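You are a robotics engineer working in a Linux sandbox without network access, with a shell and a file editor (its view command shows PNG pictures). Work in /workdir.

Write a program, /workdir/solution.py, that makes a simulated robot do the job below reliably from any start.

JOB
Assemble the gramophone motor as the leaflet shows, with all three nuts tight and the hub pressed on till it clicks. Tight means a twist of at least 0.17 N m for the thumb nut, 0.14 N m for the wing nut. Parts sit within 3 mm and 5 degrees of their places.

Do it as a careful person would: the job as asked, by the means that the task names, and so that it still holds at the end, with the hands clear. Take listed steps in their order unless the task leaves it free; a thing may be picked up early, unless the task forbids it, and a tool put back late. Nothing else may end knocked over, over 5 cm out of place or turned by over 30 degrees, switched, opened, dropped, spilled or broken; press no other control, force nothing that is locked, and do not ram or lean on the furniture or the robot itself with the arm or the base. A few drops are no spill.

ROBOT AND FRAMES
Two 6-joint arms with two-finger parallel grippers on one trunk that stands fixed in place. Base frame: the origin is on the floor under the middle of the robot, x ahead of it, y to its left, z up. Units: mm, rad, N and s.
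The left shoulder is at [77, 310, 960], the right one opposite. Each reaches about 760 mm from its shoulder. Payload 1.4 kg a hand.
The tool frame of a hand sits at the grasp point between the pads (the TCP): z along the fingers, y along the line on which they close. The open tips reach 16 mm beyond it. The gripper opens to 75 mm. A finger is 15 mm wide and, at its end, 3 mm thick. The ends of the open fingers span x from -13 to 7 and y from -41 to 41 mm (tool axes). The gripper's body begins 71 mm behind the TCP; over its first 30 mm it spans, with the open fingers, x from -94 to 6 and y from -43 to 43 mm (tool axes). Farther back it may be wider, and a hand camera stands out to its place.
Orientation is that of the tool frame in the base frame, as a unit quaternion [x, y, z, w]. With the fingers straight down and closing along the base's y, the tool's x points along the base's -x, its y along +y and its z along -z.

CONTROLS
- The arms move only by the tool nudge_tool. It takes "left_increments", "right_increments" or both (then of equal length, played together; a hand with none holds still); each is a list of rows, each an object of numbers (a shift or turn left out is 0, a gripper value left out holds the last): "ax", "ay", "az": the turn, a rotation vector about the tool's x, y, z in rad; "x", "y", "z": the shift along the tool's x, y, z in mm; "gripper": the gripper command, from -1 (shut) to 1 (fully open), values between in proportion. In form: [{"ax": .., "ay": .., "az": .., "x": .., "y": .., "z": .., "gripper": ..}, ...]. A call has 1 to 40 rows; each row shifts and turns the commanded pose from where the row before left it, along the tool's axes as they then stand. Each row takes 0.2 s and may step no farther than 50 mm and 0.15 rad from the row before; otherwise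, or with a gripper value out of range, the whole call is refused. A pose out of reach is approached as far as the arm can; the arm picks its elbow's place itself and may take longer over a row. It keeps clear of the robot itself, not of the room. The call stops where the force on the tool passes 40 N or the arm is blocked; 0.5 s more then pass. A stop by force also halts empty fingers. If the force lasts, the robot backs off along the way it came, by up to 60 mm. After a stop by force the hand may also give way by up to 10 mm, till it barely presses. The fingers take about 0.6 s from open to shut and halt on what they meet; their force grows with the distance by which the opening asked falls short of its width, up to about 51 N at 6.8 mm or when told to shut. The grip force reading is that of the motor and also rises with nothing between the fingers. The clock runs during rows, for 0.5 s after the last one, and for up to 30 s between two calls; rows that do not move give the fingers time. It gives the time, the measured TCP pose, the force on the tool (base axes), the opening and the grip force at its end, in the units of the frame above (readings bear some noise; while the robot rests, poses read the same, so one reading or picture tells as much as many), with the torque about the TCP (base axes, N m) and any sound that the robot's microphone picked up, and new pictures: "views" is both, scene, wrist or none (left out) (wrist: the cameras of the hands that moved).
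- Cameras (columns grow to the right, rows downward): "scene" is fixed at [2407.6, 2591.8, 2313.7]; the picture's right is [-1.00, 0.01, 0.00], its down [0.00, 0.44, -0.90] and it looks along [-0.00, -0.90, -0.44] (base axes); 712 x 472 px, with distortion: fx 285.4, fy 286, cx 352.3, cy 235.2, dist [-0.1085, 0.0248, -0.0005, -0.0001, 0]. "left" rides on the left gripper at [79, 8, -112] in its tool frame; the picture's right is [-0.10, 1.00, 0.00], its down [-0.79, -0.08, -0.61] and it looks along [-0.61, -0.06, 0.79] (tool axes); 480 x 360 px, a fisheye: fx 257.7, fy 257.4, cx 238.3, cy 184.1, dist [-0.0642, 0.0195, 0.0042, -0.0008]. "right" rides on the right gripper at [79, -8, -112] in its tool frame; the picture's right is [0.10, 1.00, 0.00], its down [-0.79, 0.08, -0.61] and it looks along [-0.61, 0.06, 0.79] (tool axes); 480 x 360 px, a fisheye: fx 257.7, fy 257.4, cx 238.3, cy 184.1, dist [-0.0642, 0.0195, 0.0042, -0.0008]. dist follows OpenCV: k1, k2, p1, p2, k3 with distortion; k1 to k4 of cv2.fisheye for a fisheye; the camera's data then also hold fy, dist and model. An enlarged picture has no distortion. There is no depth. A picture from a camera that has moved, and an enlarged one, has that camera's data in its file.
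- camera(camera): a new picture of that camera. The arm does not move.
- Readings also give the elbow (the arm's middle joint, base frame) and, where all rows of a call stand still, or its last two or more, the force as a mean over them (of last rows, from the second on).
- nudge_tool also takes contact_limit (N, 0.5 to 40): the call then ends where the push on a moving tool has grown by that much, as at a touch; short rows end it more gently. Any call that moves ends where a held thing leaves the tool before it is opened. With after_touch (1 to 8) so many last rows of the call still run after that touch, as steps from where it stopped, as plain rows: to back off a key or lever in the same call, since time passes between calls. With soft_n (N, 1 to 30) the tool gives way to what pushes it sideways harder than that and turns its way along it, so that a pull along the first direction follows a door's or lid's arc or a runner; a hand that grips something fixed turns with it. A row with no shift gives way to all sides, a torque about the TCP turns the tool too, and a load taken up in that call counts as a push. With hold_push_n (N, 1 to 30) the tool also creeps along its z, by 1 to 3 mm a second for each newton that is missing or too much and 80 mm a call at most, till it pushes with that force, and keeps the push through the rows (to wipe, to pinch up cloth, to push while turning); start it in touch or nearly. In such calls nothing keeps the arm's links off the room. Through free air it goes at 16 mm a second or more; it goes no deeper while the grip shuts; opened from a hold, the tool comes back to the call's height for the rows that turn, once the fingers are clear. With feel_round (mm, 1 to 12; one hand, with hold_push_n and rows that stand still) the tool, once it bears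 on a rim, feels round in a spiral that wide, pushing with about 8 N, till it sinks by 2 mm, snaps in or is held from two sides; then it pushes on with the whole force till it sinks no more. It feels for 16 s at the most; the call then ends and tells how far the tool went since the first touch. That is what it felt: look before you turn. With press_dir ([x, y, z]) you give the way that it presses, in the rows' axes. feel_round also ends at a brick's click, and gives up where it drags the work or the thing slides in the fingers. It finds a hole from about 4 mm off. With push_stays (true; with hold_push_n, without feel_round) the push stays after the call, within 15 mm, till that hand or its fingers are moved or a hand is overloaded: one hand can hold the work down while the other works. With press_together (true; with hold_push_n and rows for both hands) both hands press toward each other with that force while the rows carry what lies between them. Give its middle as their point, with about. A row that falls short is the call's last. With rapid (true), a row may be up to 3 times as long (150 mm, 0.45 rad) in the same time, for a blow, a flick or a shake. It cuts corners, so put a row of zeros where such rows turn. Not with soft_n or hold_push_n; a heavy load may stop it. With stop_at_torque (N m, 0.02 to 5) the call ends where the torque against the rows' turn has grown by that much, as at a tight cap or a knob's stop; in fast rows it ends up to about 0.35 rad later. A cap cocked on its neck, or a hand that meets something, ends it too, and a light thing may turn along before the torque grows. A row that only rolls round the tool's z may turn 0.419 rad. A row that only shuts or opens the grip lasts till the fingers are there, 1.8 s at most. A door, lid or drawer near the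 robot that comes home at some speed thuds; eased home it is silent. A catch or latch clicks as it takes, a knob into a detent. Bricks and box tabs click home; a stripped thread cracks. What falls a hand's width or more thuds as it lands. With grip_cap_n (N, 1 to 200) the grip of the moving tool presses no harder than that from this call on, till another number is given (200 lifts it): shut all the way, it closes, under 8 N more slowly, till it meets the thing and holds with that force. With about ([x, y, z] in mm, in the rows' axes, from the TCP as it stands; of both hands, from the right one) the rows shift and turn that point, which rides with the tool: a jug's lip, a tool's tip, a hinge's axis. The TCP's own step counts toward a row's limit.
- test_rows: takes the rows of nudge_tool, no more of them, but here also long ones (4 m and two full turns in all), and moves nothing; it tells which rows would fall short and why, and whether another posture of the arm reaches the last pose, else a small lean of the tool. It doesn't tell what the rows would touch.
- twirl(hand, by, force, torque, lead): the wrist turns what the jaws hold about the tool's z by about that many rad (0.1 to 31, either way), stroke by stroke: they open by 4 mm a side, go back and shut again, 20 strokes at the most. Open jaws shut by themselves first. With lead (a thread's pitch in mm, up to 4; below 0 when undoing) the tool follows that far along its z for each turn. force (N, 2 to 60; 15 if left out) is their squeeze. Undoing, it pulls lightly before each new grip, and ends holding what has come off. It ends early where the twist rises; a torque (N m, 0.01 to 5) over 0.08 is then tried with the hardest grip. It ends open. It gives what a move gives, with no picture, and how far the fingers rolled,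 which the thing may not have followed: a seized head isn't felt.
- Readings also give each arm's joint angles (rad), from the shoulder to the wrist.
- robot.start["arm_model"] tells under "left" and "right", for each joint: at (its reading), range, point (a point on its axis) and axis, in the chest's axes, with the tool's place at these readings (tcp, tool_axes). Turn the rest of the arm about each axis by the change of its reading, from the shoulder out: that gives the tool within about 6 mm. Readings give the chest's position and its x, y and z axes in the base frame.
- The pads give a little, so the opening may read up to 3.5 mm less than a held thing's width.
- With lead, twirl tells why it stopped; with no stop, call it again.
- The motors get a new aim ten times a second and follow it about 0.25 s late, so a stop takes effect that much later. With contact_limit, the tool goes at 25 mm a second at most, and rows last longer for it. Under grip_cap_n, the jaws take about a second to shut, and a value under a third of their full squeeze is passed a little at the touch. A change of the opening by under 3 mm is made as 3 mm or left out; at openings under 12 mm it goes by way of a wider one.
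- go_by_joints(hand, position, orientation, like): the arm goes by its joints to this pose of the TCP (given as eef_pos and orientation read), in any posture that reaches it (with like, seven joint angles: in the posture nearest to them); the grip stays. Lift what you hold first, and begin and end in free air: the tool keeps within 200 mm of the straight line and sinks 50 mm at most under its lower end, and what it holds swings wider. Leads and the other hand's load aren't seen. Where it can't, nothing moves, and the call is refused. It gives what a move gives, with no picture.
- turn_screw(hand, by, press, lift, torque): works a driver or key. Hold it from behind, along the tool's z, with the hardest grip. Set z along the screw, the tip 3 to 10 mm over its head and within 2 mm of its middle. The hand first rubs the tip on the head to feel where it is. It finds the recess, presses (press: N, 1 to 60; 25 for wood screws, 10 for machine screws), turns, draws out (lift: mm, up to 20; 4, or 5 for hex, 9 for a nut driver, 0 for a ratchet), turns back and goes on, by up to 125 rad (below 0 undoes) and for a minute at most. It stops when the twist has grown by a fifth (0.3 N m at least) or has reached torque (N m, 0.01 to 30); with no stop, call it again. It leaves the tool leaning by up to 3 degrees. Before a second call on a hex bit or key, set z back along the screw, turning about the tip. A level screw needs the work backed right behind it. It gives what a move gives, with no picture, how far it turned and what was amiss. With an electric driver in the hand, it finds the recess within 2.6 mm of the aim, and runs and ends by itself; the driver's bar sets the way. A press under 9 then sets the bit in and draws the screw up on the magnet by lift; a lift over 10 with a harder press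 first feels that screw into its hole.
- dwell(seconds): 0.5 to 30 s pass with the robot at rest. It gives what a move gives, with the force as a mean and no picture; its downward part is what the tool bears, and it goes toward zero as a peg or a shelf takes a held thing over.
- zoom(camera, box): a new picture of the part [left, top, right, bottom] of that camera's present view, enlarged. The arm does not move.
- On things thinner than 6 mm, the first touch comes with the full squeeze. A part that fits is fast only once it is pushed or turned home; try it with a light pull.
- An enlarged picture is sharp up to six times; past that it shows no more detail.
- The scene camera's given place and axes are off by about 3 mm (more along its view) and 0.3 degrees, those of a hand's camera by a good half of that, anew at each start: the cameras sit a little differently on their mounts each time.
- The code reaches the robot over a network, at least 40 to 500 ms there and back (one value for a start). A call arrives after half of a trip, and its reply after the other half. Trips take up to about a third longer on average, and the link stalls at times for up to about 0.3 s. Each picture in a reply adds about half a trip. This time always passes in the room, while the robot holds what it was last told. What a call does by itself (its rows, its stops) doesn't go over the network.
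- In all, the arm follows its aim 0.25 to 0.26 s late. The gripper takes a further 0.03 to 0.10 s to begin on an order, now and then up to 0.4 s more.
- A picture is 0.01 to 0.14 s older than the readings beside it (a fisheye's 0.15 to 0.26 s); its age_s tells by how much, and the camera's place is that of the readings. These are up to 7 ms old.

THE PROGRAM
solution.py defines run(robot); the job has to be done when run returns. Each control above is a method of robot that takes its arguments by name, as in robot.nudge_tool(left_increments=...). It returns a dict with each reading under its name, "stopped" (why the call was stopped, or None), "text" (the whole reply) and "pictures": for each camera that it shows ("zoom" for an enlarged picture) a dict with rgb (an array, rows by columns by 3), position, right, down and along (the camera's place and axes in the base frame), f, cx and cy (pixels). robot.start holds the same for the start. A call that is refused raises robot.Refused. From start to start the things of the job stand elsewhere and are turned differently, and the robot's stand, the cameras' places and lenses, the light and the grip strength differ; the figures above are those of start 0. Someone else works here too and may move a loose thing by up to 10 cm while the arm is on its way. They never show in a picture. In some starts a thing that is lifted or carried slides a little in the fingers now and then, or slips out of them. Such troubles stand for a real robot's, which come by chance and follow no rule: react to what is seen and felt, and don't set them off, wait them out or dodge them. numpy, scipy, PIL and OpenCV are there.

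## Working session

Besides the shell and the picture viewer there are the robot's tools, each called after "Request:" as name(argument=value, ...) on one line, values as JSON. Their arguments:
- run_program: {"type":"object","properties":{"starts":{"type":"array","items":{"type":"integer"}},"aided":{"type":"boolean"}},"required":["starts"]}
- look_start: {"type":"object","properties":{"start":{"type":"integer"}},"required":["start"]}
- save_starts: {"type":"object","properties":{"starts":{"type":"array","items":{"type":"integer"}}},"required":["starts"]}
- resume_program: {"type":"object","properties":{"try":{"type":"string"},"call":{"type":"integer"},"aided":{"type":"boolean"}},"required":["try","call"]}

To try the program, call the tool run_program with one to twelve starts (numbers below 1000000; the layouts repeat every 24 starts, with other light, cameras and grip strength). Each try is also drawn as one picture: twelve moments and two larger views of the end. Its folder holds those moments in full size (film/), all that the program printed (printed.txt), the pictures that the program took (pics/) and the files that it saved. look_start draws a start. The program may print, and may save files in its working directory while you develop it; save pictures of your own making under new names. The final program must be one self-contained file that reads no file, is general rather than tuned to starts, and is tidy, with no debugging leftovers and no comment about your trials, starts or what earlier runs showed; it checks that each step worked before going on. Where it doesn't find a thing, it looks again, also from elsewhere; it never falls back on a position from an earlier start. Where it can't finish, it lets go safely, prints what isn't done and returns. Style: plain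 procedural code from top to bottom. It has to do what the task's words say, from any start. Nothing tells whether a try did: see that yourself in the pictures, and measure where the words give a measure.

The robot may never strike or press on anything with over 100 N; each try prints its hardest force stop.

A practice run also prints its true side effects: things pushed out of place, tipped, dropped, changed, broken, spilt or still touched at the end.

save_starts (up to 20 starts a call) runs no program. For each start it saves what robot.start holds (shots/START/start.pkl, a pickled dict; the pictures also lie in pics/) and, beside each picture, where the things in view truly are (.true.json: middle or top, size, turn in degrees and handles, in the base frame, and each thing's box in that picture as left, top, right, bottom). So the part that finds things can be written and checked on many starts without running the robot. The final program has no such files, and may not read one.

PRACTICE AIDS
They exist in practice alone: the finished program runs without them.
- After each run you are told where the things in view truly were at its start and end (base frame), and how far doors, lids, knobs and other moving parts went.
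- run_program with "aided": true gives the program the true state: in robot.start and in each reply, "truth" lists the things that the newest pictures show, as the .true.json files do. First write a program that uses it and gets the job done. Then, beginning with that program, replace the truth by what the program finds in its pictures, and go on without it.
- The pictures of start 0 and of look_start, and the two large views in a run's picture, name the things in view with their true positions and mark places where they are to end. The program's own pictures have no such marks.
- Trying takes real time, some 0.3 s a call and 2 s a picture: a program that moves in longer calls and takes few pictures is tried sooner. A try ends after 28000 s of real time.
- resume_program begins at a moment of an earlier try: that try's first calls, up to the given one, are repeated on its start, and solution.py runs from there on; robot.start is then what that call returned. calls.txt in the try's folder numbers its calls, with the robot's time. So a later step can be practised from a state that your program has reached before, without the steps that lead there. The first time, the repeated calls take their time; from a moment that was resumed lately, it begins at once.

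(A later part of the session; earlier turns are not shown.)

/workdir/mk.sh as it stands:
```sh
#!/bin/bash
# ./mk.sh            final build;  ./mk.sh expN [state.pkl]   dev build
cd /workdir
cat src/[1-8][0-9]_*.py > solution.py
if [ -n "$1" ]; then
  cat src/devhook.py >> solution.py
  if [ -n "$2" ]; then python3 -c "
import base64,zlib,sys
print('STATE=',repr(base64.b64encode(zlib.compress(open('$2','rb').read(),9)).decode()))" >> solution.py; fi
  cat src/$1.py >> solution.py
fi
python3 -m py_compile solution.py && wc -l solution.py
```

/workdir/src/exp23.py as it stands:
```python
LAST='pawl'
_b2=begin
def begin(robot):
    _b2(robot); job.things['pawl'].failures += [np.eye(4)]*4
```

```bash
cd /workdir && cat src/40_arm.py
```

```text
# ---------------------------------------------------------------- the hands

FULL_GAP = 75.0
FINGER = [(16, -6.5, 3), (-12, -32, 8), (-40, -67, 20), (-48, -88, 24), (-57, -88, 26)]   # z, back x, thickness
FINGER_FRONT, TIP = 6.0, 16.0
STIFFNESS = np.array([80e3, 80e3, 80e3, 10e3, 10e3, 10e3])     # of the joints, N mm per rad


class Stuck(Exception):
    """The job cannot be carried on."""


class Slipped(Exception):
    """The held part has left the fingers."""


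def finger_slice(z, back, thickness, gap, side):
    return oblong(back, FINGER_FRONT, side * gap / 2, side * (gap / 2 + thickness), z)


def make_hand(gap):
    """The hand as its own camera sees it, in the tool's frame; its edges are the fingers' outlines."""
    m = solid()
    for side in (1, -1):
        slices = [finger_slice(z, back - 1, thickness + 1.5, gap - 0.6, side) for z, back, thickness in FINGER]
        add_hull(m, np.vstack(slices[:2]))
        add_hull(m, np.vstack(slices[1:]))
    add_hull(m, np.vstack([oblong(-94, 8, -70, 70, z) for z in (-56, -200)]))
    return m


def make_finger_outlines(gap):
    m = solid()
    inner = [(6, 0.3, 16), (-6.5, 0.3, 16), (-32, 1.5, -12), (-50, 3.4, -28.6)]
    outer = [(6, 3.0, 15), (6, 8.0, -12), (6, 13.6, -25), (6, 19.75, -40)]
    for side in (1, -1):
        for line, way in ((inner, -side), (outer, side)):
            points = (np.array(line) + [0, gap / 2, 0]) * [1, side, 1]
            m.lumps.append(points)
                add_line(m, a, b, (1, 0, 0), (1, 0, 0), bright=(0, way, 0))
    return m


def box_skin(low, high, spacing):
    axes = [np.linspace(a, b, int(np.ceil((b - a) / spacing)) + 1) for a, b in zip(low, high)]
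    points = np.stack(np.meshgrid(*axes), -1).reshape(-1, 3)
    return points[((points == low) | (points == high)).any(1)]


@lru_cache(maxsize=200)
def hand_points(gap):
    """Points all over the hand, in the tool's frame."""
    z, back, thickness = np.array(FINGER)[::-1].T
    points = []
    for level in np.r_[16:-12:-2.0, -12:-58:-4.0]:
        corners = finger_slice(level, np.interp(level, z, back), np.interp(level, z, thickness), gap, 1)
        for a, b in zip(corners, np.roll(corners, -1, 0)):
            points.append(np.linspace(a, b, int(np.linalg.norm(b - a) / 3.5) + 1, endpoint=False))
    half_width = max(48, gap / 2 + 26)
    body = box_skin((-94, -half_width, -102), (8, half_width, -60), 6.5)
    camera = apply(pose(rot([0, -0.66, 0]), (87, 0, -122)), box_skin((-14, -22, -14), (14, 22, 14), 6.5))
    strut = box_skin((8, -12, -138), (75, 12, -120), 8)
    wrist = box_skin((-80, -36, -230), (-8, 36, -110), 18)
    fingers = np.vstack(points)
    return np.vstack([fingers, fingers * [1, -1, 1], body[body[:, 2] > -102], camera, strut, wrist])


def note_reading(reply):
    job.reading = reply
    job.clicked |= any(sound in str(reply.get('heard')) for sound in ('snap', 'click'))
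    job.read_poses = {hand: pose(forward(hand, np.delete(reply[hand + '_joint angles'], 2))[:3, :3],
                                 reply[hand + '_eef_pos']) for hand in HANDS}


def reading_joints(hand):
    return backward(hand, job.read_poses[hand])


def gap_of(hand):
    return job.reading[hand + '_finger_gap']


def camera_pose(picture):
    u, _, vt = np.linalg.svd(np.array([picture['right'], picture['down'], picture['along']], float).T)
    return pose(u @ vt, picture['position'])


# ---------------------------------------------------------------- where the hands truly are
# The motors' readings are off by degrees. Every sight of the bed goes into one estimate of the
# robot's place and, for each arm, of its joints' offsets and sag, its shoulder and its camera.

OFFSET, SAG, SHOULDER, MOUNT = slice(0, 6), slice(6, 12), slice(12, 18), slice(18, 24)
BASE_SPREAD = np.r_[200, 200, 50, 0.04, 0.04, 0.3]
ARM_SPREAD = np.r_[0.015, 0.02, 0.02, 0.04, 0.04, 0.05, 1e-4, 0.01, 0.01, 0.01, 0.01, 1e-4,
                   1.5, 1.5, 1.5, 0.003, 0.003, 0.003, 0.4, 0.4, 0.4, 0.004, 0.004, 0.004]
ARM_SHARE = {'left': np.r_[0:6, 6:30], 'right': np.r_[0:6, 30:54]}
SIGHT_NOISE = np.diag(np.square([0.6, 0.6, 0.6, 0.002, 0.002, 0.004]))


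def joint_errors(q, errors):
    a, b, c = q[1], q[1] + q[2] - ELBOW_BEND, q[1] + q[2] + q[3]
    levers = np.array([0, np.sin(a) + np.sin(b) - 1, np.sin(b) - 1, np.sin(c), np.cos(c) * np.cos(q[4]), 0])
    return errors[OFFSET] + errors[SAG] * levers


def arm_base(hand, x):
    """The frame of an arm's readings in the bed's frame."""
    return twist(x[:6]) @ job.first_guess @ twist(x[6:][SHOULDER], shoulder(hand))


def true_pose(hand, q, x):
    return arm_base(hand, x) @ forward(hand, q + joint_errors(q, x[6:]))


def true_camera(hand, q, x):
    return true_pose(hand, q, x) @ twist(x[6:][MOUNT]) @ job.mounts[hand]


def estimate(hand):
    return job.errors[ARM_SHARE[hand]]


def tool_pose(hand):
    return true_pose(hand, reading_joints(hand), estimate(hand))


def mount_of(hand):
    return twist(estimate(hand)[6:][MOUNT]) @ job.mounts[hand]


def joints_for(hand, T):
    """The joint readings at which the tool is truly at T."""
    q, errors = backward(hand, inv(job.bases[hand]) @ T), estimate(hand)[6:]
    return q - joint_errors(q - errors[OFFSET], errors)


def room_in_joints(q):
    """How far the joints are from their limits; a nearly straight elbow counts as a limit."""
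    return min((q - JOINT_LOW).min(), (JOINT_HIGH - q).min(), (q[2] - ELBOW_BEND - 0.2) / 3)


def update_estimate(rounds):
    belief = 1 / np.r_[BASE_SPREAD, ARM_SPREAD, ARM_SPREAD] ** 2
    for _ in range(rounds):
        info, pull = np.diag(belief), -belief * job.errors
        for hand, q, camera, pivot, weight in job.sights:
            x = estimate(hand)
            miss = untwist(true_camera(hand, q, x) @ inv(camera), pivot)
            J = np.array([untwist(true_camera(hand, q, x + dx) @ inv(camera), pivot) - miss
                          for dx in 1e-5 * np.eye(len(x))]).T / 1e-5
            weight = weight / (1 + (miss @ weight @ miss) / 16) ** min(len(job.sights) / 6, 1)
            info[np.ix_(ARM_SHARE[hand], ARM_SHARE[hand])] += J.T @ weight @ J
            pull[ARM_SHARE[hand]] -= J.T @ weight @ miss
        job.errors = job.errors + np.linalg.solve(info, pull)
    job.bases = {hand: arm_base(hand, estimate(hand)) for hand in HANDS}


def note_sight(view, bed_fit, rounds=1):
    """Takes in where a picture showed the bed."""
    weight = np.linalg.inv(np.linalg.inv(bed_fit.info / 10 + 1e-6 * np.eye(6)) + SIGHT_NOISE)
    back = inv(bed_fit.pose)
    job.sights.append((view.hand, view.joints, back @ view.camera, apply(back, bed_fit.pivot), weight))
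    update_estimate(rounds)


# ---------------------------------------------------------------- pictures

def hand_view(hand, picture, rgb, f, centre):
    job.read_poses[hand] = camera_pose(picture) @ inv(job.lenses[hand]['mount'])
    view = make_view(rgb, f, centre, tool_pose(hand) @ mount_of(hand))
    view.hand, view.joints, view.tool = hand, reading_joints(hand), tool_pose(hand)
    view.blockers = [(make_hand(gap_of(hand)), view.tool)]
    return view


def in_tool_frame(view):
    back = inv(view.tool)
    return SimpleNamespace(**{**vars(view), 'camera': back @ view.camera,
                              'blockers': [(m, back @ T) for m, T in view.blockers]})


def fisheye_pixels(hand, directions):
    lens = job.lenses[hand]
    off_axis = np.hypot(directions[..., 0], directions[..., 1]) + 1e-9
    angle = np.arctan2(off_axis, directions[..., 2])
    bent = angle * np.polyval([*lens['dist'][3::-1], 1], angle ** 2)
    return (bent / off_axis)[..., None] * directions[..., :2] * lens['f'] + [lens['cx'], lens['cy']]


def wide_look(hand):
    """The whole picture of a hand's camera, straightened."""
    picture = job.robot.camera(camera=hand)['pictures'][hand]
    f, centre = 330.0, (560.0, 300.0)
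    u, v = np.meshgrid(np.arange(1120.0), np.arange(520.0))
    source = fisheye_pixels(hand, np.dstack([u - centre[0], v - centre[1], np.full(u.shape, f)]))
    rgb = cv2.remap(picture['rgb'], source.astype(np.float32), None, cv2.INTER_CUBIC, borderMode=cv2.BORDER_REPLICATE)
    view = hand_view(hand, picture, rgb, f, centre)
    from_middle = source - (239.5, 179.5)
    view.keep *= (abs(from_middle) < (238, 178)).all(2) & (np.linalg.norm(from_middle, axis=2) < 262)
    return view


def look(hand, point, width):
    """An enlarged picture, about width mm across, around a point."""
    target = apply(inv(tool_pose(hand) @ mount_of(hand)), point)
    half = np.clip(130 * width / np.linalg.norm(target), 35, 150)
    u, v = np.clip(fisheye_pixels(hand, target), half, np.array([480, 360]) - half)
    box = [int(round(edge)) for edge in (u - half, v - half, u + half, v + half)]
    picture = job.robot.zoom(camera=hand, box=box)['pictures']['zoom']
    return hand_view(hand, picture, picture['rgb'], picture['f'], (picture['cx'], picture['cy']))


# ---------------------------------------------------------------- keeping clear of things

CELL, CORNER, CELLS = 1.5, np.array([-330.0, -750.0]), (570, 1000)


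def cells_of(points):
    return np.clip(np.round((points[..., :2] - CORNER) / CELL).astype(int), 0, np.array(CELLS) - 1)


def standing_things(without=()):
    """All things whose place is known, as (solid, pose)."""
    return [(thing.solid, thing.pose) for name, thing in job.things.items()
            if thing.pose is not None and name not in without]


def relief(things, margin):
    """A map of how high the things rise, widened by the margin or, if that is below zero, narrowed."""
    heights = np.full(CELLS, TABLE_TOP, np.float32)
    lumps = [apply(T, corners) for m, T in things for corners in m.lumps]
    for corners in sorted(lumps, key=lambda corners: corners[:, 2].max()):
        rim = cv2.convexHull(np.round((corners[:, 1::-1] - CORNER[::-1]) / CELL * 8).astype(np.int32))
        cv2.fillConvexPoly(heights, rim, float(corners[:, 2].max()), cv2.LINE_8, 3)
    size = 2 * int(round(abs(margin) / CELL)) + 1
    disc = cv2.getStructuringElement(cv2.MORPH_ELLIPSE, (size, size))
    return cv2.dilate(heights, disc) if margin > 0 else cv2.erode(heights, disc)


def level_under(heights, points):
    cells = cells_of(points)
    return heights[cells[..., 0], cells[..., 1]]


def clearance(heights, points):
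    return (points[..., 2] - level_under(heights, points)).min(-1)


def near_trunk(hand, T, points, margin=9.0):
    """Tells whether the robot would keep its hand from a pose, to spare its own trunk."""
    return apply(forward(hand, joints_for(hand, T)), points)[:, 0].min() < 157 + margin


# ---------------------------------------------------------------- moving

def row_between(A, B):
    step = untwist(inv(A) @ B)
    return dict(zip(('x', 'y', 'z', 'ax', 'ay', 'az'), map(float, step.round(7))))


def blend(A, B, share):
    turn = rotvec(A[:3, :3].T @ B[:3, :3])
    return pose(A[:3, :3] @ rot(share * turn), A[:3, 3] + share * (B[:3, 3] - A[:3, 3]))


def paced(poses, stride):
    """Poses along a path, at most stride mm and a row's turn apart, closer at both ends."""
    steps = np.array([untwist(inv(A) @ B) for A, B in zip(poses, poses[1:])])
    lengths = np.maximum(np.linalg.norm(steps[:, :3], axis=1) / stride, np.linalg.norm(steps[:, 3:], axis=1) / 0.145)
    marks = np.r_[0, np.cumsum(lengths + 1e-9)]
    count = int(np.ceil(marks[-1] + 1))
    paces = np.ones(count)
    paces[[0, -1]] = 0.5
    places = np.interp(np.cumsum(paces) / paces.sum() * marks[-1], marks, np.arange(len(marks)))
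    starts = np.minimum(places.astype(int), len(poses) - 2)
    return [blend(poses[i], poses[i + 1], place - i) for i, place in zip(starts, places)]


def send(hand, aims, gap=None, **options):
    """Leads the commanded pose through the aims, in the robot's frame. Gives why it stopped, or None."""
    aims = [within_limits(hand, A) for A in aims]
    for first in range(0, len(aims), 40):
        batch = [job.aims[hand]] + aims[first:first + 40]
        rows = [row_between(A, B) for A, B in zip(batch, batch[1:])]
        if gap is not None:
            rows[0]['gripper'] = float(np.clip(2 * gap / FULL_GAP - 1, -1, 1))
        note_reading(job.robot.nudge_tool(**{hand + '_increments': rows}, **options))
        job.aims[hand] = batch[-1]
        if job.reading['stopped']:
            job.aims[hand] = job.read_poses[hand]
        if job.held is not None and (gap_of(job.held.hand) < job.held.gap - 3 or 'left the tool' in str(job.reading['stopped'])):
            raise Slipped(f'the {job.held.name} slipped out')
        if job.reading['stopped']:
            return job.reading['stopped']
    return None


def aim_for(hand, T, push=0.0):
    """The command under which the soft arm, with what it holds, rests at T and pushes down so hard."""
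    q, point = joints_for(hand, T), np.array([0, 0, TIP])
    if job.held is not None and job.held.hand == hand:
        thing = job.things[job.held.name]
        point, push = middle_of(thing.solid, job.held.pose), push - thing.weight
    heights = np.array([apply(forward(hand, q + dq), point)[2] for dq in np.vstack([np.zeros(6), 1e-5 * np.eye(6)])])
    return forward(hand, q - push * (heights[1:] - heights[0]) / 1e-5 / STIFFNESS)


def glide(hand, poses, stride=45.0, gap=None, push=0.0, **options):
    """Takes the tool along straight lines through poses in the bed's frame; at the last it pushes down."""
    aims = [aim_for(hand, T) for T in poses] + ([aim_for(hand, poses[-1], push)] if push else [])
    return send(hand, paced([job.aims[hand]] + aims, stride), gap, **options)


def miss_of(hand, goal):
    """The shift and the turn that would take the tool to the goal."""
    T = tool_pose(hand)
    return untwist(goal @ inv(T), T[:3, 3])


def steps_between(A, B, stride):
    step = untwist(inv(A) @ B)
    count = int(np.ceil(np.linalg.norm(step[:3]) / stride + np.linalg.norm(step[3:]) / 0.1))
    return [blend(A, B, (i + 1) / count) for i in range(count)]


def steer(hand, goal, drop=0.0, push=0.0, stride=4.0, gain=0.65, **options):
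    """Makes up for most of the way that the tool lies off the goal, and lowers it by drop on top.
    Then it pushes down harder than before by push."""
    R, A = job.bases[hand][:3, :3].T, job.aims[hand]
    step = gain * miss_of(hand, goal) - np.r_[drop * UP, 0, 0, 0]
    B = twist(np.r_[R @ step[:3], R @ step[3:]], A[:3, 3]) @ A
    C = aim_for(hand, goal, push) @ inv(aim_for(hand, goal)) @ B
    return send(hand, steps_between(A, B, stride) + (steps_between(B, C, stride) if push else []), **options)


def level_with(hand, goal):
    """The goal at the tool's present height."""
    return shift(0, 0, -miss_of(hand, goal)[2]) @ goal


def set_gap(hand, gap, **options):
    send(hand, [job.aims[hand]], gap, **options)


def drawn_in(hand, T):
    """The pose, moved toward the shoulder till the arm reaches it, and turned as the wrist allows."""
    inward = unit((apply(job.bases[hand], shoulder(hand)) - T[:3, 3]) * [1, 1, 0])
    for _ in range(50):
        q = joints_for(hand, T)
        if room_in_joints(q) > 0.01:
            break
        if q[2] < ELBOW_BEND + 0.25:
            T = pose(p=5 * inward) @ T
        else:
            T = pose(true_pose(hand, np.clip(q, JOINT_LOW + 0.04, JOINT_HIGH - 0.04), estimate(hand))[:3, :3], T[:3, 3])
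    return T


def route(hand, start, goal, points, heights, headroom=18.0):
    """Poses from start to goal: even in the joints, and arched over whatever stands between."""
    q0, q1 = joints_for(hand, start), joints_for(hand, drawn_in(hand, goal))
    count = int(max(np.linalg.norm(goal[:3, 3] - start[:3, 3]) / 15, abs(q1 - q0).max() / 0.1)) + 2
    poses = [true_pose(hand, q, estimate(hand)) for q in np.linspace(q0, q1, count)]
    for _ in range(3):
        levels = np.array([T[2, 3] + max(0, headroom - clearance(heights, apply(T, points))) for T in poses])
        arch = np.minimum(np.maximum.accumulate(levels), np.maximum.accumulate(levels[::-1])[::-1])
        arch = np.max([level - 12 * abs(np.arange(count) - i) for i, level in enumerate(arch)], axis=0)
        poses = [drawn_in(hand, shift(0, 0, level - T[2, 3]) @ T) for T, level in zip(poses, arch)]
    return poses + [drawn_in(hand, goal)]


def carried_points(hand):
    points = hand_points(gap_of(hand))
    if job.held is not None and job.held.hand == hand:
        skin = job.things[job.held.name].solid.edges[::6, POINT]
        points = np.vstack([points, apply(job.held.pose, skin), apply(job.held.pose, corners_of(job.things[job.held.name].solid))])
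    return points


def go(hand, goal, gap=None):
    """Takes the hand over all things to a pose. Where it meets something, it goes on higher up.
    The reckoned command drifts over many rows, so it is drawn toward where the hand comes to rest."""
    points = np.vstack([carried_points(hand), hand_points(gap_of(hand) if gap is None else gap)])
    heights = np.maximum(relief(standing_things(), 15), BOARD_TOP + 15)
    for extra in (0, 40, 80):
        poses = route(hand, tool_pose(hand), goal, points, heights + extra)
        stopped = glide(hand, poses, 45.0 if job.held is None and not extra else 30.0, gap)
        if not stopped and np.linalg.norm(miss_of(hand, poses[-1])[:3]) < 25:
            job.aims[hand] = blend(job.aims[hand], aim_for(hand, tool_pose(hand)), 0.25)
            return
        job.aims[hand] = aim_for(hand, tool_pose(hand))
    raise Stuck(f'the {hand} arm is held up on its way')


def travel(hand, goal, gap=None):
    """Takes the hand to a pose, after getting the other hand out of the way."""
    for other in HANDS:
        if other != hand:
            park(other)
    job.parked[hand] = False
    go(hand, goal, gap)


def park(hand):
    if not job.parked[hand]:
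        go(hand, job.bases[hand] @ pose(downward(0, 0), (260, 420 * HANDS[hand], 990)))
        job.parked[hand] = True
```

```bash
cd /workdir && cat src/devhook.py | head -200; cat tmp/st.py; cat tmp/ed.py; cat tmp/sum.py
```

```text
# ======== DEV HOOK ========
import pickle, time, os, sys, traceback
np.set_printoptions(precision=2, suppress=True, linewidth=200)
DEV = SimpleNamespace(calls=0, moves=[], n=0, t0=time.time(), last=None, pics=[], truth={}, origin=None, view=None, sim=0.0, result=None)
def note_truth(rep):
    tr = rep.get('truth')
    if not tr: return
    tr = tr['things'] if isinstance(tr, dict) else tr
    for t in tr:
        if t['name'] == 'motor bed': DEV.origin = np.array([t['centre'][0], t['centre'][1], 752.0])
    DEV.truth_now = tr
TRUE_NAMES = {'barrel': 'spring barrel', 'spindle': 'turntable spindle', 'brake': 'speed brake', 'left pillar': 'pillar', 'right pillar': 'pillar', 'bridge': 'motor bridge',
              'left thumb nut': 'thumb nut', 'right thumb nut': 'thumb nut', 'ratchet': 'ratchet wheel', 'hub': 'turntable hub'}
def true_text(name, T):
    if DEV.origin is None or T is None: return ''
    c = middle_of(job.things[name].solid, T)
    ts = [t for t in DEV.truth_now if t['name'] == TRUE_NAMES.get(name, name)]
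    if not ts: return 'TRUE unseen'
    t = min(ts, key=lambda t: np.linalg.norm(t['centre'] - DEV.origin - c))
    return f"TRUE {t['centre'] - DEV.origin} d {(t['centre'] - DEV.origin - c).round(0)} yaw {t['yaw']} tilt {t['tilt']}"
def pose_text(name, T=None):
    T = job.things[name].pose if T is None else T
    if T is None: return 'None'
    return f"{middle_of(job.things[name].solid, T).round(1)} head {heading(T)/DEG:.0f} tilt {angle_between(T[:3,2],UP)/DEG:.0f} " + true_text(name, T)
class Spy:
    def __init__(s, r): s.r = r; s.start = r.start; s.Refused = r.Refused; DEV.truth_now = []; note_truth(r.start)
    def __getattr__(s, name):
        def f(**k):
            DEV.calls += 1; t = time.time(); rep = getattr(s.r, name)(**k); DEV.last = rep; DEV.sim += time.time() - t; note_truth(rep)
            if name not in ('zoom', 'camera', 'test_rows'):
                DEV.moves.append(dict(call=DEV.calls, name=name, args=k, rep={a: b for a, b in rep.items() if a not in ('pictures', 'truth')}))
                if rep.get('stopped'): say('STOPPED', rep['stopped'])
                if rep.get('heard'): say('HEARD', rep['heard'])
            return rep
        return f
def say(*a):
    print(f"[{DEV.calls} t={job.reading['clock']:.0f} r={time.time()-DEV.t0:.0f}/{DEV.sim:.0f}]", *a, flush=True)
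def overlay(view, items, text='', k=2, blockers=(), marks=()):
    k = 1 if view.rgb.shape[1] > 1000 else k
    im = cv2.resize((255 * (view.rgb[:, :, ::-1] / 255.) ** 0.75).astype(np.uint8), None, fx=k, fy=k, interpolation=cv2.INTER_CUBIC)
    for i, (m, T) in enumerate(items):
        e = outline(view, m, T, [o for j, o in enumerate(items) if j != i] + list(blockers), spacing=4)
        if not len(e): continue
        for p, w in zip(in_picture(view, e, T)[0], matches(view, e, T, 1.3)[2]):
            cv2.circle(im, tuple(np.round(((p + 0.5) * k - 0.5) * 8).astype(int)), 9, (0, 255, 0) if w > 0.3 else (255, 0, 255), -1, cv2.LINE_AA, 3)
    for i, p in enumerate(marks): cv2.circle(im, tuple(np.round(project(view, p) * k).astype(int)), 14, (0, 255, 255), 1, cv2.LINE_AA)
    im = np.ascontiguousarray(im[::-1, ::-1]); DEV.n += 1
    cv2.putText(im, f'{DEV.n} c{DEV.calls} {text}', (5, 32), 0, 1.1, (0, 0, 255), 2)
    cv2.imwrite(f'ov_{DEV.n:03d}.jpg', im, [cv2.IMWRITE_JPEG_QUALITY, 80]); DEV.pics[-1]['ov'] = DEV.n; return DEV.n
def mm_deg(x): return np.asarray(x) * [1, 1, 1, 1 / DEG, 1 / DEG, 1 / DEG]
_note_sight = note_sight
def note_sight(view, f, rounds=1):
    n = overlay(view, [(assembly(), f.pose)], 'bed')
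    _note_sight(view, f, rounds)
    h, q, cam, piv, w = job.sights[-1]
    say(f'ov{n} sight {h} score {f.score:.2f} off', mm_deg(untwist(f.pose, f.pivot)).round(1), 'resid', mm_deg(untwist(true_camera(h, q, estimate(h)) @ inv(cam), piv)).round(1))
_hand_view = hand_view
def hand_view(hand, picture, rgb, f, centre):
    v = DEV.view = _hand_view(hand, picture, rgb, f, centre)
    DEV.pics.append(dict(call=DEV.calls, hand=hand, wide=rgb.shape[1] > 1000, f=f, centre=centre, camera=v.camera, tool=v.tool, joints=v.joints, gap=gap_of(hand),
                         poses={n: (t.pose, t.fixed) for n, t in job.things.items()}, held=job.held and dict(vars(job.held)), truth=DEV.truth_now))
    return v
def checkpoint(tag):
    job.dev_calls, job.dev_origin = DEV.calls, DEV.origin
    pickle.dump({k: v for k, v in vars(job).items() if k not in ('robot', 'reading')}, open(f'state_{DEV.calls:04d}_{tag.replace(" ", "_")}.pkl', 'wb'))
    say('checkpoint', tag); dump()
def restore(robot, blob):
    import base64, zlib
    vars(job).update(pickle.loads(zlib.decompress(base64.b64decode(blob)))); job.robot = robot; DEV.calls = job.dev_calls; DEV.origin = job.dev_origin
    job.reading = robot.start; job.clicked = getattr(job, 'clicked', False)
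    fresh = {**make_parts(), **make_stands()}
    for n, t in fresh.items():
        t.pose, t.fixed = job.things[n].pose, job.things[n].fixed
        if hasattr(t, 'load'): t.load = job.things[n].load
    job.things.update(fresh); job.things['bed'].solid = make_bed()
def dump():
    pickle.dump(dict(moves=DEV.moves, pics=DEV.pics), open('log.pkl', 'wb'))
def slack(h): return (aim_for(h, tool_pose(h)) - job.aims[h])[2, 3]
def F(h): return np.array(job.reading[h+'_ft_force'])
def wrapfn(name, after):
    g = globals()
    if name not in g: return
    f = g[name]
    def w(*a, **k):
        r = f(*a, **k); after(r, *a, **k); return r
    g[name] = w
def _after_steer(r, h, goal, drop=0.0, **k):
    say(f'    steer drop {drop:.1f} miss', mm_deg(miss_of(h, goal)).round(1), f'z {tool_pose(h)[2,3]:.1f} slack {slack(h):.1f} Fz {F(h)[2]}')
wrapfn('steer', _after_steer)
_fit = fit
def fit(views, m, T, *a, **k):
    r = _fit(views, m, T, *a, **k); DEV.fit = (views[0], m, k.get('prior') if k.get('prior') is not None else T, r, k.get('blockers', ())); return r
_tfit = thorough_fit
def thorough_fit(views, m, T, *a, **k):
    r = _tfit(views, m, T, *a, **k); DEV.fit = (views[0], m, k.get('prior') if k.get('prior') is not None else T, r, k.get('blockers', ())); return r
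def score_at(v, m, T, bl=()):
    e = outline_in_phase(v, m, T, bl)
    return (matches(v, e, T, 1.3)[2] @ e[:, CREASE]) / (e[:, CREASE].sum() + 10) if len(e) else 0
def lag_weight(h):
    q = reading_joints(h); th = job.things[job.held.name]; p = middle_of(th.solid, job.held.pose)
    z = np.array([apply(forward(h, q + dq), p)[2] for dq in np.vstack([np.zeros(6), 1e-5 * np.eye(6)])]); g = (z[1:] - z[0]) / 1e-5 / STIFFNESS
    lag = backward(h, job.aims[h]) - q; w = 1 / np.array([3, 8, 8, 8, 4, 4]) ** 2
    return (g * w) @ lag / ((g * w) @ g)
def _after_travel(r, h, goal, *a, **k):
    say('  travel', h, 'miss', mm_deg(miss_of(h, goal)).round(1), 'gap', gap_of(h), f'weight {lag_weight(h):.1f}' if job.held else '')
wrapfn('travel', _after_travel)
def _after_take(r, name, mv):
    say('  took', name, r, 'gap', gap_of(mv.hand), 'grip force', job.reading[mv.hand + '_gripper_force'])
wrapfn('take', _after_take)
def _show(tag):
    def after(res, *a, **k):
        v, m, T, r, bl = DEV.fit; names = [x for x in a if isinstance(x, str)]
        n = overlay(v, [(m, r.pose)], tag + ' ' + ' '.join(names), blockers=bl)
        say(f'  ov{n}', tag, *names, f'score {r.score:.2f}/{r.total:.0f} moved', mm_deg(untwist(r.pose @ inv(T), r.pivot)).round(1), pose_text(names[1]) if tag == 'refit' else '')
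    return after
for _n in ('refit', 'bed_offset'): wrapfn(_n, _show(_n))
_refit_held = refit_held
def refit_held(*a, **k):
    before = job.held.pose; res = _refit_held(*a, **k); m = job.things[job.held.name].solid; v = in_tool_frame(DEV.view)
    n = overlay(v, [(m, job.held.pose)], 'held ' + job.held.name)
    say(f'  ov{n} held', job.held.name, res, f'score {score_at(v, m, job.held.pose):.2f} moved', mm_deg(untwist(job.held.pose @ inv(before), np.array([0, 0, 10.]))).round(1), 'gap', gap_of(job.held.hand), pose_text(job.held.name, DEV.view.tool @ job.held.pose))
    return res
_recognise = recognise
def recognise(*a, **k):
    DEV.result = _recognise(*a, **k); return DEV.result
def _after_identify(res, hand, names, spot, *a, **k):
    r = DEV.result
    n = overlay(DEV.view, [(job.things[r.name].solid, r.pose)] if r else [], f'id {r and r.name} {r and round(r.merit, 2)}')
    say(f'  ov{n} identify', hand, names if len(names) < 3 else len(names), spot, '->', res is not None, f'({r.name} merit {r.merit:.2f} score {r.score:.2f} {pose_text(r.name, r.pose)})' if r else '')
wrapfn('identify', _after_identify)
def _after_spots(res, view, on_plates):
    n = overlay(view, [(t.solid, t.pose) for k, t in job.things.items() if t.pose is not None and k not in ('board', 'unexplored')], 'spots', marks=res[:12])
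    say(f'ov{n} spots', [tuple(map(int, p[:2])) for p in res[:12]])
wrapfn('odd_spots', _after_spots)
def _after_stand(res, name):
    v, m, T, r, bl = DEV.fit
    say(f'ov{overlay(v, [(m, r.pose)], name)} stand', name, res, f'score {r.score:.2f}', pose_text(name))
wrapfn('find_stand', _after_stand)
def _after_height(res, hand, name):
    th = job.things[name]; place = DEV.bed @ th.pose; bl = blockers_of(name)
    say(f'  ov{overlay(DEV.view, [(th.solid, place)], "height " + name, blockers=bl)} HEIGHT', name, res and round(res, 1), f'score {score_at(DEV.view, th.solid, place, bl):.2f}', pose_text(name))
wrapfn('height_on_post', _after_height)
wrapfn('bed_offset', lambda r, *a, **k: setattr(DEV, 'bed', r))
def _after_plan(mv, name):
    if mv is None: return say('PLAN', name, 'NONE', pose_text(name))
    lean = lambda T: round(np.degrees(np.arctan2(-(T @ mv.grip)[2, 0], -(T @ mv.grip)[2, 2])))
    say('PLAN', name, mv.hand, f'cost {mv.cost:.1f} leans', lean(mv.start), lean(mv.goal), 'from', middle_of(job.things[name].solid, mv.start), f'w{mv.width:.0f} to', f'SLIDE {(mv.goal-mv.start)[:2,3]}' if mv.squeeze < 100 else 'SEAT' if mv.rest is None else pose_text(name, mv.rest).split('TRUE')[0])
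wrapfn('plan_move', _after_plan)
wrapfn('plan_turning', lambda p, name: say('TURN', name, p.hand, f'reach {p.reach/DEG:.0f}'))
def _after_swing(res, plan, end, step, gap, **k):
    h = plan.hand; goal = swung_to(plan, plan.angle)
    say(f'    swing to {end/DEG:.0f} at {plan.angle/DEG:.0f} gap {gap:.1f}/{gap_of(h)} grip {job.reading[h+"_gripper_force"]} stop {res} miss', mm_deg(miss_of(h, goal)).round(1), 'Tz', job.reading[h + '_wrist_torque'][2], 'Fz', F(h)[2], 'lead', plan.lead.round(1))
wrapfn('swing', _after_swing)
wrapfn('wiggle', lambda r, h, *a: say(f'    wiggled z {tool_pose(h)[2,3]:.1f} slack {slack(h):.1f}'))
wrapfn('lower', lambda r, *a: say(f'  lowered, height {r:.1f}'))
wrapfn('touch_down', lambda r, *a: say('  touch_down', r, 'goal', a[0][:3,3]))
wrapfn('press_home', lambda r: say('  pressed', job.clicked, F(job.held.hand)))
wrapfn('after_slip', lambda r, name, mv: say('AFTER SLIP', name, r))
def before(name, fn):
    g = globals()
    if name not in g: return
    f = g[name]
    def w(*a, **k):
        fn(*a, **k); return f(*a, **k)
    g[name] = w
before('find_again', lambda name, point: (say('FIND', name, point), setattr(DEV, 'since', DEV.calls)))
def _cap(view, on_plates):
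    if on_plates and DEV.calls - DEV.since > 90: raise Stuck('dev cap on search')
before('odd_spots', _cap)
wrapfn('ease', lambda r, h: say(f'    eased {r:.1f}') if job.held and job.held.name in ('wing nut', 'pawl') else None)
before('drag', lambda name, *a: say('RAKE', name, pose_text(name)))
wrapfn('plan_drag', lambda p, name: say('  drag plan', p and (p.hand, p.way, p.cost, p.tool[:3, 2], p.tool[:3, 0])))
wrapfn('drag', lambda r, name: say('  dragged', pose_text(name)))
before('lay_aside', lambda *a: say('ASIDE', job.held.name))
wrapfn('survey', lambda r: checkpoint('survey'))
wrapfn('calibrate', lambda r, h: checkpoint('cal_' + h))
wrapfn('fit_part', lambda r, name: checkpoint(name))
_run, _begin, _survey, _fit_part = run, begin, survey, fit_part
def run(robot):
    try:
        _run(Spy(robot))
    except Exception:
        traceback.print_exc(file=sys.stdout)
    finally:
        dump()
def begin(robot):
    restore(robot, STATE) if 'STATE' in globals() else _begin(robot)
def survey():
    if 'unexplored' in job.things: _survey()
def fit_part(name):
    if job.things[name].fixed: return
    try:
        _fit_part(name)
    except Stuck as e:
        if name not in ('pawl', 'ratchet', 'wing nut', 'left thumb nut', 'right thumb nut'): raise
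        print('SKIPPED', name, e)
        if job.held is not None: lay_aside()
    if name == globals().get('LAST'): raise Stuck('dev stop')
exec(open('/workdir/tmp/dev.py').read())
def state(run,tag):
    f=glob.glob(f'/workdir/runs/{run}/state_*{tag}.pkl')[0]
    vars(job).update(pickle.load(open(f,'rb')))
    fresh = {**make_parts(), **make_stands()}
    for n, t in fresh.items():
        t.pose, t.fixed = job.things[n].pose, job.things[n].fixed
        if hasattr(t, 'load'): t.load = job.things[n].load
    job.things.update(fresh)
def lean_of(T): return round(np.degrees(np.arctan2(-T[2,0],-T[2,2])))
def show(n,mv):
    if mv is None: return 'NONE'
    return f'{mv.hand[0]}{mv.cost:.1f}w{mv.width:.0f}({lean_of(mv.start@mv.grip)},{lean_of(mv.goal@mv.grip)})'+(f'S{(-mv.rest[2,:3]).round().astype(int)}'.replace(' ','') if mv.rest is not None else '')+(f'L{(mv.goal-mv.start)[:2,3].round().astype(int)}' if mv.squeeze<100 else '')
def sub(p,a,b):
    p='/workdir/src/'+p; s=open(p).read(); assert s.count(a)==1,(p,s.count(a),a); open(p,'w').write(s.replace(a,b))
def subfn(p,name,new):
    import re
    p='/workdir/src/'+p; s=open(p).read()
    m=re.search(r'^def '+name+r'\(.*?(?=\n\n\n|\n*\Z)',s,re.S|re.M); assert m,name
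    open(p,'w').write(s[:m.start()]+new.strip('\n')+s[m.end():])
import sys,re,glob
for d in sorted(sum([glob.glob(f'/workdir/runs/{a}*') for a in sys.argv[1:]],[])):
    out=[]; cur=''; last=''
    for l in open(d+'/printed.txt'):
        m=re.match(r'\[(\d+) t=(\d+) r=(\d+)/\d+\]\s*(.*)',l)
        if not m:
            out.append(cur+' !! '+l.strip()[:110]); cur=''; continue
        c,t,r,x=m.groups(); last=f'c{c} t{t} r{r}'
        if x.startswith('PLAN'):
            g=re.search(r'(left|right) cost (\S+) leans (\S+) (\S+)',x)
            cur+=(f' {g[1][0]}({g[3]},{g[4]}){"" if "SEAT" in x else "S"}' if g else ' NONE')
        elif x.startswith('touch_down'): cur+='+' if 'True' in x else '-'
        elif x.startswith('took') and 'False' in x: cur+='x'
        elif 'left the tool' in x: cur+=' SLIP'
        elif x.startswith('DROP'): cur+=' DROP'
        elif x.startswith('RAKE'): cur+=' RAKE'
        elif x.startswith('FIND'): cur+=' FIND'
        elif x.startswith('wiggled'): cur+='w'
        elif 'HEIGHT' in x: cur+=' h'+re.search(r'HEIGHT [a-z ]+? (-?[\d.]+|None)',x)[1]
        elif x.startswith('checkpoint'):
            n=x.split(' ',1)[1]
            if not n.startswith('cal'): out.append(f'{n.replace("left ","L").replace("right ","R")[:6]}@{c}{cur}')
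            cur=''
    print(d.split('/')[-1],last,'\n  ',' | '.join(out),cur)
```

```bash
cd /workdir && echo "LAST='pawl'" > src/exp23.py; ./mk.sh exp23 runs/040_start127/state_0417_right_thumb_nut.pkl
```

```text
2641 solution.py
```

Request:
resume_program(try="040_start127", call=417, aided=true)

```text
start 127: the program ran to its end; ended at 1058 s after 92 calls; force stops 0; side effects: none; picture: runs/047_start127/film.png
truly, at the start (base frame, mm): spring barrel middle [599.0, 173.0, 768.0], turned 8.0 degrees; second wheel middle [570.0, -220.0, 788.0], turned -90.0 degrees; turntable spindle middle [570.0, -370.0, 805.0], turned -90.0 degrees; governor middle [570.0, -300.0, 789.0], turned -90.0 degrees; speed brake middle [497.0, -360.0, 790.0], turned -90.0 degrees; pillar middle [490.0, -235.0, 791.0], turned -90.0 degrees; pillar middle [490.0, -295.0, 791.0], turned -90.0 degrees; motor bridge middle [475.0, 233.0, 771.0], turned -90.0 degrees; pawl middle [316.0, 19.0, 745.0], turned 81.0 degrees; ratchet wheel middle [699.0, 238.0, 744.0], turned 111.0 degrees; thumb nut middle [364.0, 135.0, 759.0], turned -159.0 degrees; thumb nut middle [409.0, -283.0, 759.0], turned -120.0 degrees; wing nut middle [406.0, 175.0, 760.0], turned -2.0 degrees; turntable hub middle [590.0, 2.0, 768.0], turned 57.0 degrees; bridge rest middle [475.0, 233.0, 757.0], turned -90.0 degrees; motor bed middle [465.0, -35.0, 804.0], turned -90.0 degrees
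truly, at the end (base frame, mm): spring barrel middle [465.0, 15.0, 786.0], turned -30.0 degrees; second wheel middle [465.0, -30.0, 798.0], turned -31.0 degrees; turntable spindle middle [465.0, -66.0, 813.0], turned -46.0 degrees; governor middle [464.0, -94.0, 799.0], turned -15.0 degrees; speed brake middle [437.0, -94.0, 798.0], turned -90.0 degrees; pillar middle [464.0, 65.0, 799.0], turned -39.0 degrees; pillar middle [465.0, -136.0, 799.0], turned -131.0 degrees; motor bridge middle [465.0, -35.0, 839.0], turned -90.0 degrees; pawl middle [469.0, -11.0, 843.0], turned -88.0 degrees; ratchet wheel middle [699.0, 238.0, 744.0], turned 111.0 degrees; thumb nut middle [465.0, 65.0, 845.0], turned -164.0 degrees; thumb nut middle [465.0, -135.0, 845.0], turned -122.0 degrees; wing nut middle [408.0, 175.0, 760.0], turned -2.0 degrees; turntable hub middle [590.0, 2.0, 768.0], turned 57.0 degrees; bridge rest middle [475.0, 233.0, 757.0], turned -90.0 degrees; peg board middle [529.0, -295.0, 767.0], turned -90.0 degrees
ravel left miss [ 0.1 -1.1  2.   0.2 -0.6 -0.6] gap 30.8 
[484 t=1016 r=213/183]   ov12 identify left ['pawl'] [-84. 291.   5.] -> True (pawl merit 0.67 score 0.68 [-79.5 290.6   5.3] head -179 tilt 0 TRUE [-79. 287.   5.] d [ 1. -4. -0.] yaw -76.0 tilt 0)
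[486 t=1020 r=216/186]   ov13 refit left pawl score 0.67/294 moved [-0.6  0.4  0.2 -0.3  0.9  0.1] [-80.1 291.    5.6] head -179 tilt 1 TRUE [-79. 287.   5.] d [ 1. -4. -1.] yaw -76.0 tilt 0
[487 t=1022 r=217/187]     steer drop 0.0 miss [-1.4  0.4  0.3 -0.3  0.4  0.1] z 20.2 slack -0.1 Fz 0.8
[488 t=1024 r=220/191]     steer drop 3.5 miss [-0.6  0.2  2.7 -0.1  0.1 -0.1] z 17.8 slack 3.5 Fz 2.2
[489 t=1025 r=225/195]   took pawl True gap 9.4 grip force 58.3
[491 t=1032 r=236/207]   travel left miss [-2.9  1.5 -1.2  0.1  0.1  0. ] gap 9.4 weight 0.6
[492 t=1032 r=238/208]   ov14 held pawl True score 0.49 moved [ 0.6 -0.1  0.4 -0.7  0.1 -2.8] gap 9.4 [  5.2  23.3 115.7] head 170 tilt 0 TRUE [  4.  22. 115.] d [-1. -1. -1.] yaw -87.0 tilt 1
[493 t=1032 r=240/210]   ov15 bed_offset left score 0.67/1229 moved [ 0.4  0.5  0.6 -0.2 -0.5  0.2] 
[494 t=1035 r=243/213]     steer drop 0.0 miss [ 1.3 -0.9  4.8 -0.4 -0.7 -0.9] z 119.1 slack -5.9 Fz 0.7
[495 t=1035 r=245/215]   ov16 bed_offset left score 0.66/1227 moved [-0.3  0.3  0.1 -0.1 -0.1 -0. ] 
[496 t=1037 r=247/217]     steer drop 1.5 miss [ 0.6 -0.8  0.1  0.  -0.1 -0.1] z 119.0 slack -4.3 Fz -2.0
[497 t=1038 r=249/219]     steer drop 1.4 miss [-0.5  1.5 -2.8  0.2  0.3  0.1] z 121.8 slack -0.0 Fz -1.3
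[498 t=1040 r=251/221]     steer drop 4.2 miss [-1.2 -0.6  5.5  0.1  0.1 -0. ] z 116.3 slack -1.3 Fz -0.2
[499 t=1041 r=253/223]     steer drop 0.3 miss [ 1.  -0.3  0.  -0.1 -0.2 -0.1] z 116.3 slack -1.1 Fz -1.4
[500 t=1042 r=255/224]     steer drop 0.3 miss [-0.4 -1.1 -0.3 -0.1 -0.1 -0.1] z 116.6 slack -0.5 Fz -1.4
[501 t=1044 r=257/226]     steer drop 0.3 miss [ 0.2  0.  -0.5 -0.1 -0.1 -0.1] z 117.1 slack 0.3 Fz 0.7
[502 t=1046 r=261/231]     steer drop 5.7 miss [ 0.1 -0.4 11.1 -0.2 -0.2 -0.1] z 106.0 slack 1.1 Fz -0.3
[502 t=1046 r=261/231]   touch_down True goal [  7.72  25.28 104.08]
[503 t=1047 r=266/236]   lowered, height -0.9
[507 t=1052 r=282/251]   ov17 bed_offset left score 0.67/1250 moved [-0.8 -0.4  0.7 -0.2 -0.6  0. ] 
[508 t=1052 r=284/253]   ov18 HEIGHT pawl -0.5 score 0.52 [ 4.  25.2 90.6] head 169 tilt 0 TRUE [ 4. 24. 91.] d [-0. -1.  0.] yaw -88.0 tilt 0
[508 t=1052 r=284/253] checkpoint pawl
Stopped: dev stop
Not done: ratchet, wing nut, hub
```

```bash
cd /workdir && tmp/g 047_start127 417 484 "PLAN|took|identify|held|STOP|HEARD|steer" 190 | head -70
```

```text
[417] PLAN pawl right cost 3.8 leans -4 -4 from [-152.19 55.7 -7.91] w26 to SLIDE [-15. 0.]
[419] ov1 id right -> True (pawl merit 0.66 score 0.68 [-150.6 51.3 -8.1] head -100 tilt 90 d [2. 3. 1.] yaw 81.0 tilt 90)
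[422] steer drop 0.0 miss [1.2 0.9 2.3 0.1 -0.1 -0.4] z 6.2 slack -1.6 Fz 1.1
[423] steer drop 0.0 miss [0.9 0.5 1.3 0. -0.1 -0.3] z 7.1 slack -2.5 Fz -0.7
[424] steer drop 0.0 miss [-0.6 0.8 0.3 0.1 0.3 0.5] z 8.2 slack -2.4 Fz -1.7
[425] steer drop 4.4 miss [0.1 0.6 2.4 -0.1 -0.2 0.3] z 6.1 slack 4.0 Fz 1.3
[426] took pawl True gap 24.1 grip force 7.7
[427] steer drop 0.0 miss [-9.8 -1.7 0.4 -0.8 1.4 0.2] z 7.9 slack 6.2 Fz 2.6
[428] steer drop 0.0 miss [-0.9 -1.6 -0.4 -0.2 0.4 -0. ] z 8.2 slack 6.4 Fz 3.3
[431] PLAN pawl right cost 43.2 leans 11 10 from [-164.11 49.73 -7.86] w10 to [-87. -229.5 4. ] head 100 tilt 90 
[433] ov3 id right -> True (pawl merit 0.77 score 0.85 [-162. 48.9 -7.9] head -101 tilt 90 d [0. 2. 1.] yaw 80.0 tilt 90)
[436] steer drop 0.0 miss [0.2 1. -1.6 0. 0.4 0.1] z 9.6 slack 1.0 Fz 1.4
[437] steer drop 0.0 miss [-0.8 -1.3 -0.7 -0.1 0.1 0. ] z 8.7 slack 1.4 Fz -0.8
[438] steer drop 3.2 miss [-1. -1.6 2.5 -0.2 -0. 0. ] z 5.4 slack 5.3 Fz 2.5
[439] took pawl True gap 9.4 grip force 57.9
[442] ov5 held pawl True score 0.68 moved [-0.2 0.1 -0.3 0.1 -0. 0.9] gap 9.4 [-88. -230.4 38. ] head 100 tilt 90 d [2. 1. 1.] yaw -79.0 tilt 90
[443] steer drop 0.0 miss [-0.3 -0.1 -1.9 -0.2 0.4 0.5] z 24.6 slack 0.7 Fz 0.4
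[444] steer drop 10.9 miss [0.6 0.6 6.8 0.1 -0.1 0.1] z 17.7 slack 4.7 Fz 3.8
[447] PLAN pawl right cost 35.7 leans -35 53 from [-87. -229.5 4.03] w10 to [-99. 31.5 4.5] head 53 tilt 90 
[449] ov6 id right -> True (pawl merit 0.75 score 0.77 [-88.2 -228.5 5. ] head 101 tilt 89 d [3. -2. -0.] yaw -79.0 tilt 90)
[452] steer drop 0.0 miss [1.6 1.2 0.7 -0.2 -0.8 0.3] z 21.1 slack -0.2 Fz -0.4
[453] steer drop 0.0 miss [1.3 -0.1 1.6 -0. -0.1 -0.1] z 20.2 slack -1.7 Fz -0.9
[454] steer drop 0.0 miss [1.1 0. 1.4 -0.1 0. -0. ] z 20.4 slack -2.8 Fz -1.9
[455] steer drop 0.0 miss [0.2 -0. 0.6 -0. -0.1 0. ] z 21.2 slack -3.1 Fz 0.6
[456] steer drop 4.5 miss [-1.8 0.6 1.9 0.2 0.5 0. ] z 19.9 slack 4.2 Fz 1.6
[457] took pawl True gap 9.5 grip force 57.8
[460] ov8 held pawl True score 0.55 moved [0.8 0.1 0.4 -0.1 0.1 1.2] gap 9.5 [-101.2 27.7 33.6] head 61 tilt 89 d [1. -1. -2.] yaw -127.0 tilt 89
[461] steer drop 0.0 miss [1.6 1.5 -0.8 0.2 0.1 0. ] z 34.2 slack 1.4 Fz 2.8
[462] steer drop 9.8 miss [-2.5 -2. 4.3 -0.8 1.1 -0.1] z 30.0 slack 6.9 Fz 3.9
[465] PLAN pawl left cost 10.5 leans 40 -35 from [-99. 31.5 4.54] w26 to [-84. 291. 5.] head 180 tilt 0 
[468] ov9 id left -> True (pawl merit 0.55 score 0.61 [-102.6 26. 5.3] head 53 tilt 88 d [1. -1. -2.] yaw -127.0 tilt 90)
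[471] steer drop 0.0 miss [-1.4 1.4 -1.3 0. 0.2 0.1] z 21.7 slack -0.5 Fz -0.3
[472] steer drop 0.0 miss [-0.7 0.7 -0.4 -0. 0.2 0.1] z 20.8 slack -0.4 Fz 0.0
[473] steer drop 4.2 miss [0.1 -0.8 3.6 -0.2 -0.3 0.2] z 16.8 slack 6.9 Fz 2.1
[474] took pawl True gap 24.8 grip force 58.3
[477] ov11 held pawl True score 0.78 moved [-0.5 -0.4 2.8 0.1 -3.3 0.1] gap 24.8 [-81.9 290.1 37.6] head 179 tilt 19 d [3. -3. 0.] yaw -76.0 tilt 17
[478] steer drop 0.0 miss [1.2 1.4 0.5 0.1 -0.7 -0.1] z 23.6 slack -0.5 Fz 1.1
[479] steer drop 8.5 miss [-0. 1.6 4.5 0.6 0. -0.4] z 19.2 slack 3.7 Fz 2.1
[482] PLAN pawl left cost 2.2 leans 15 15 from [-84. 291. 5.] w11 to SEAT
[484] ov12 id left -> True (pawl merit 0.67 score 0.68 [-79.5 290.6 5.3] head -179 tilt 0 d [1. -4. -0.] yaw -76.0 tilt 0)
```

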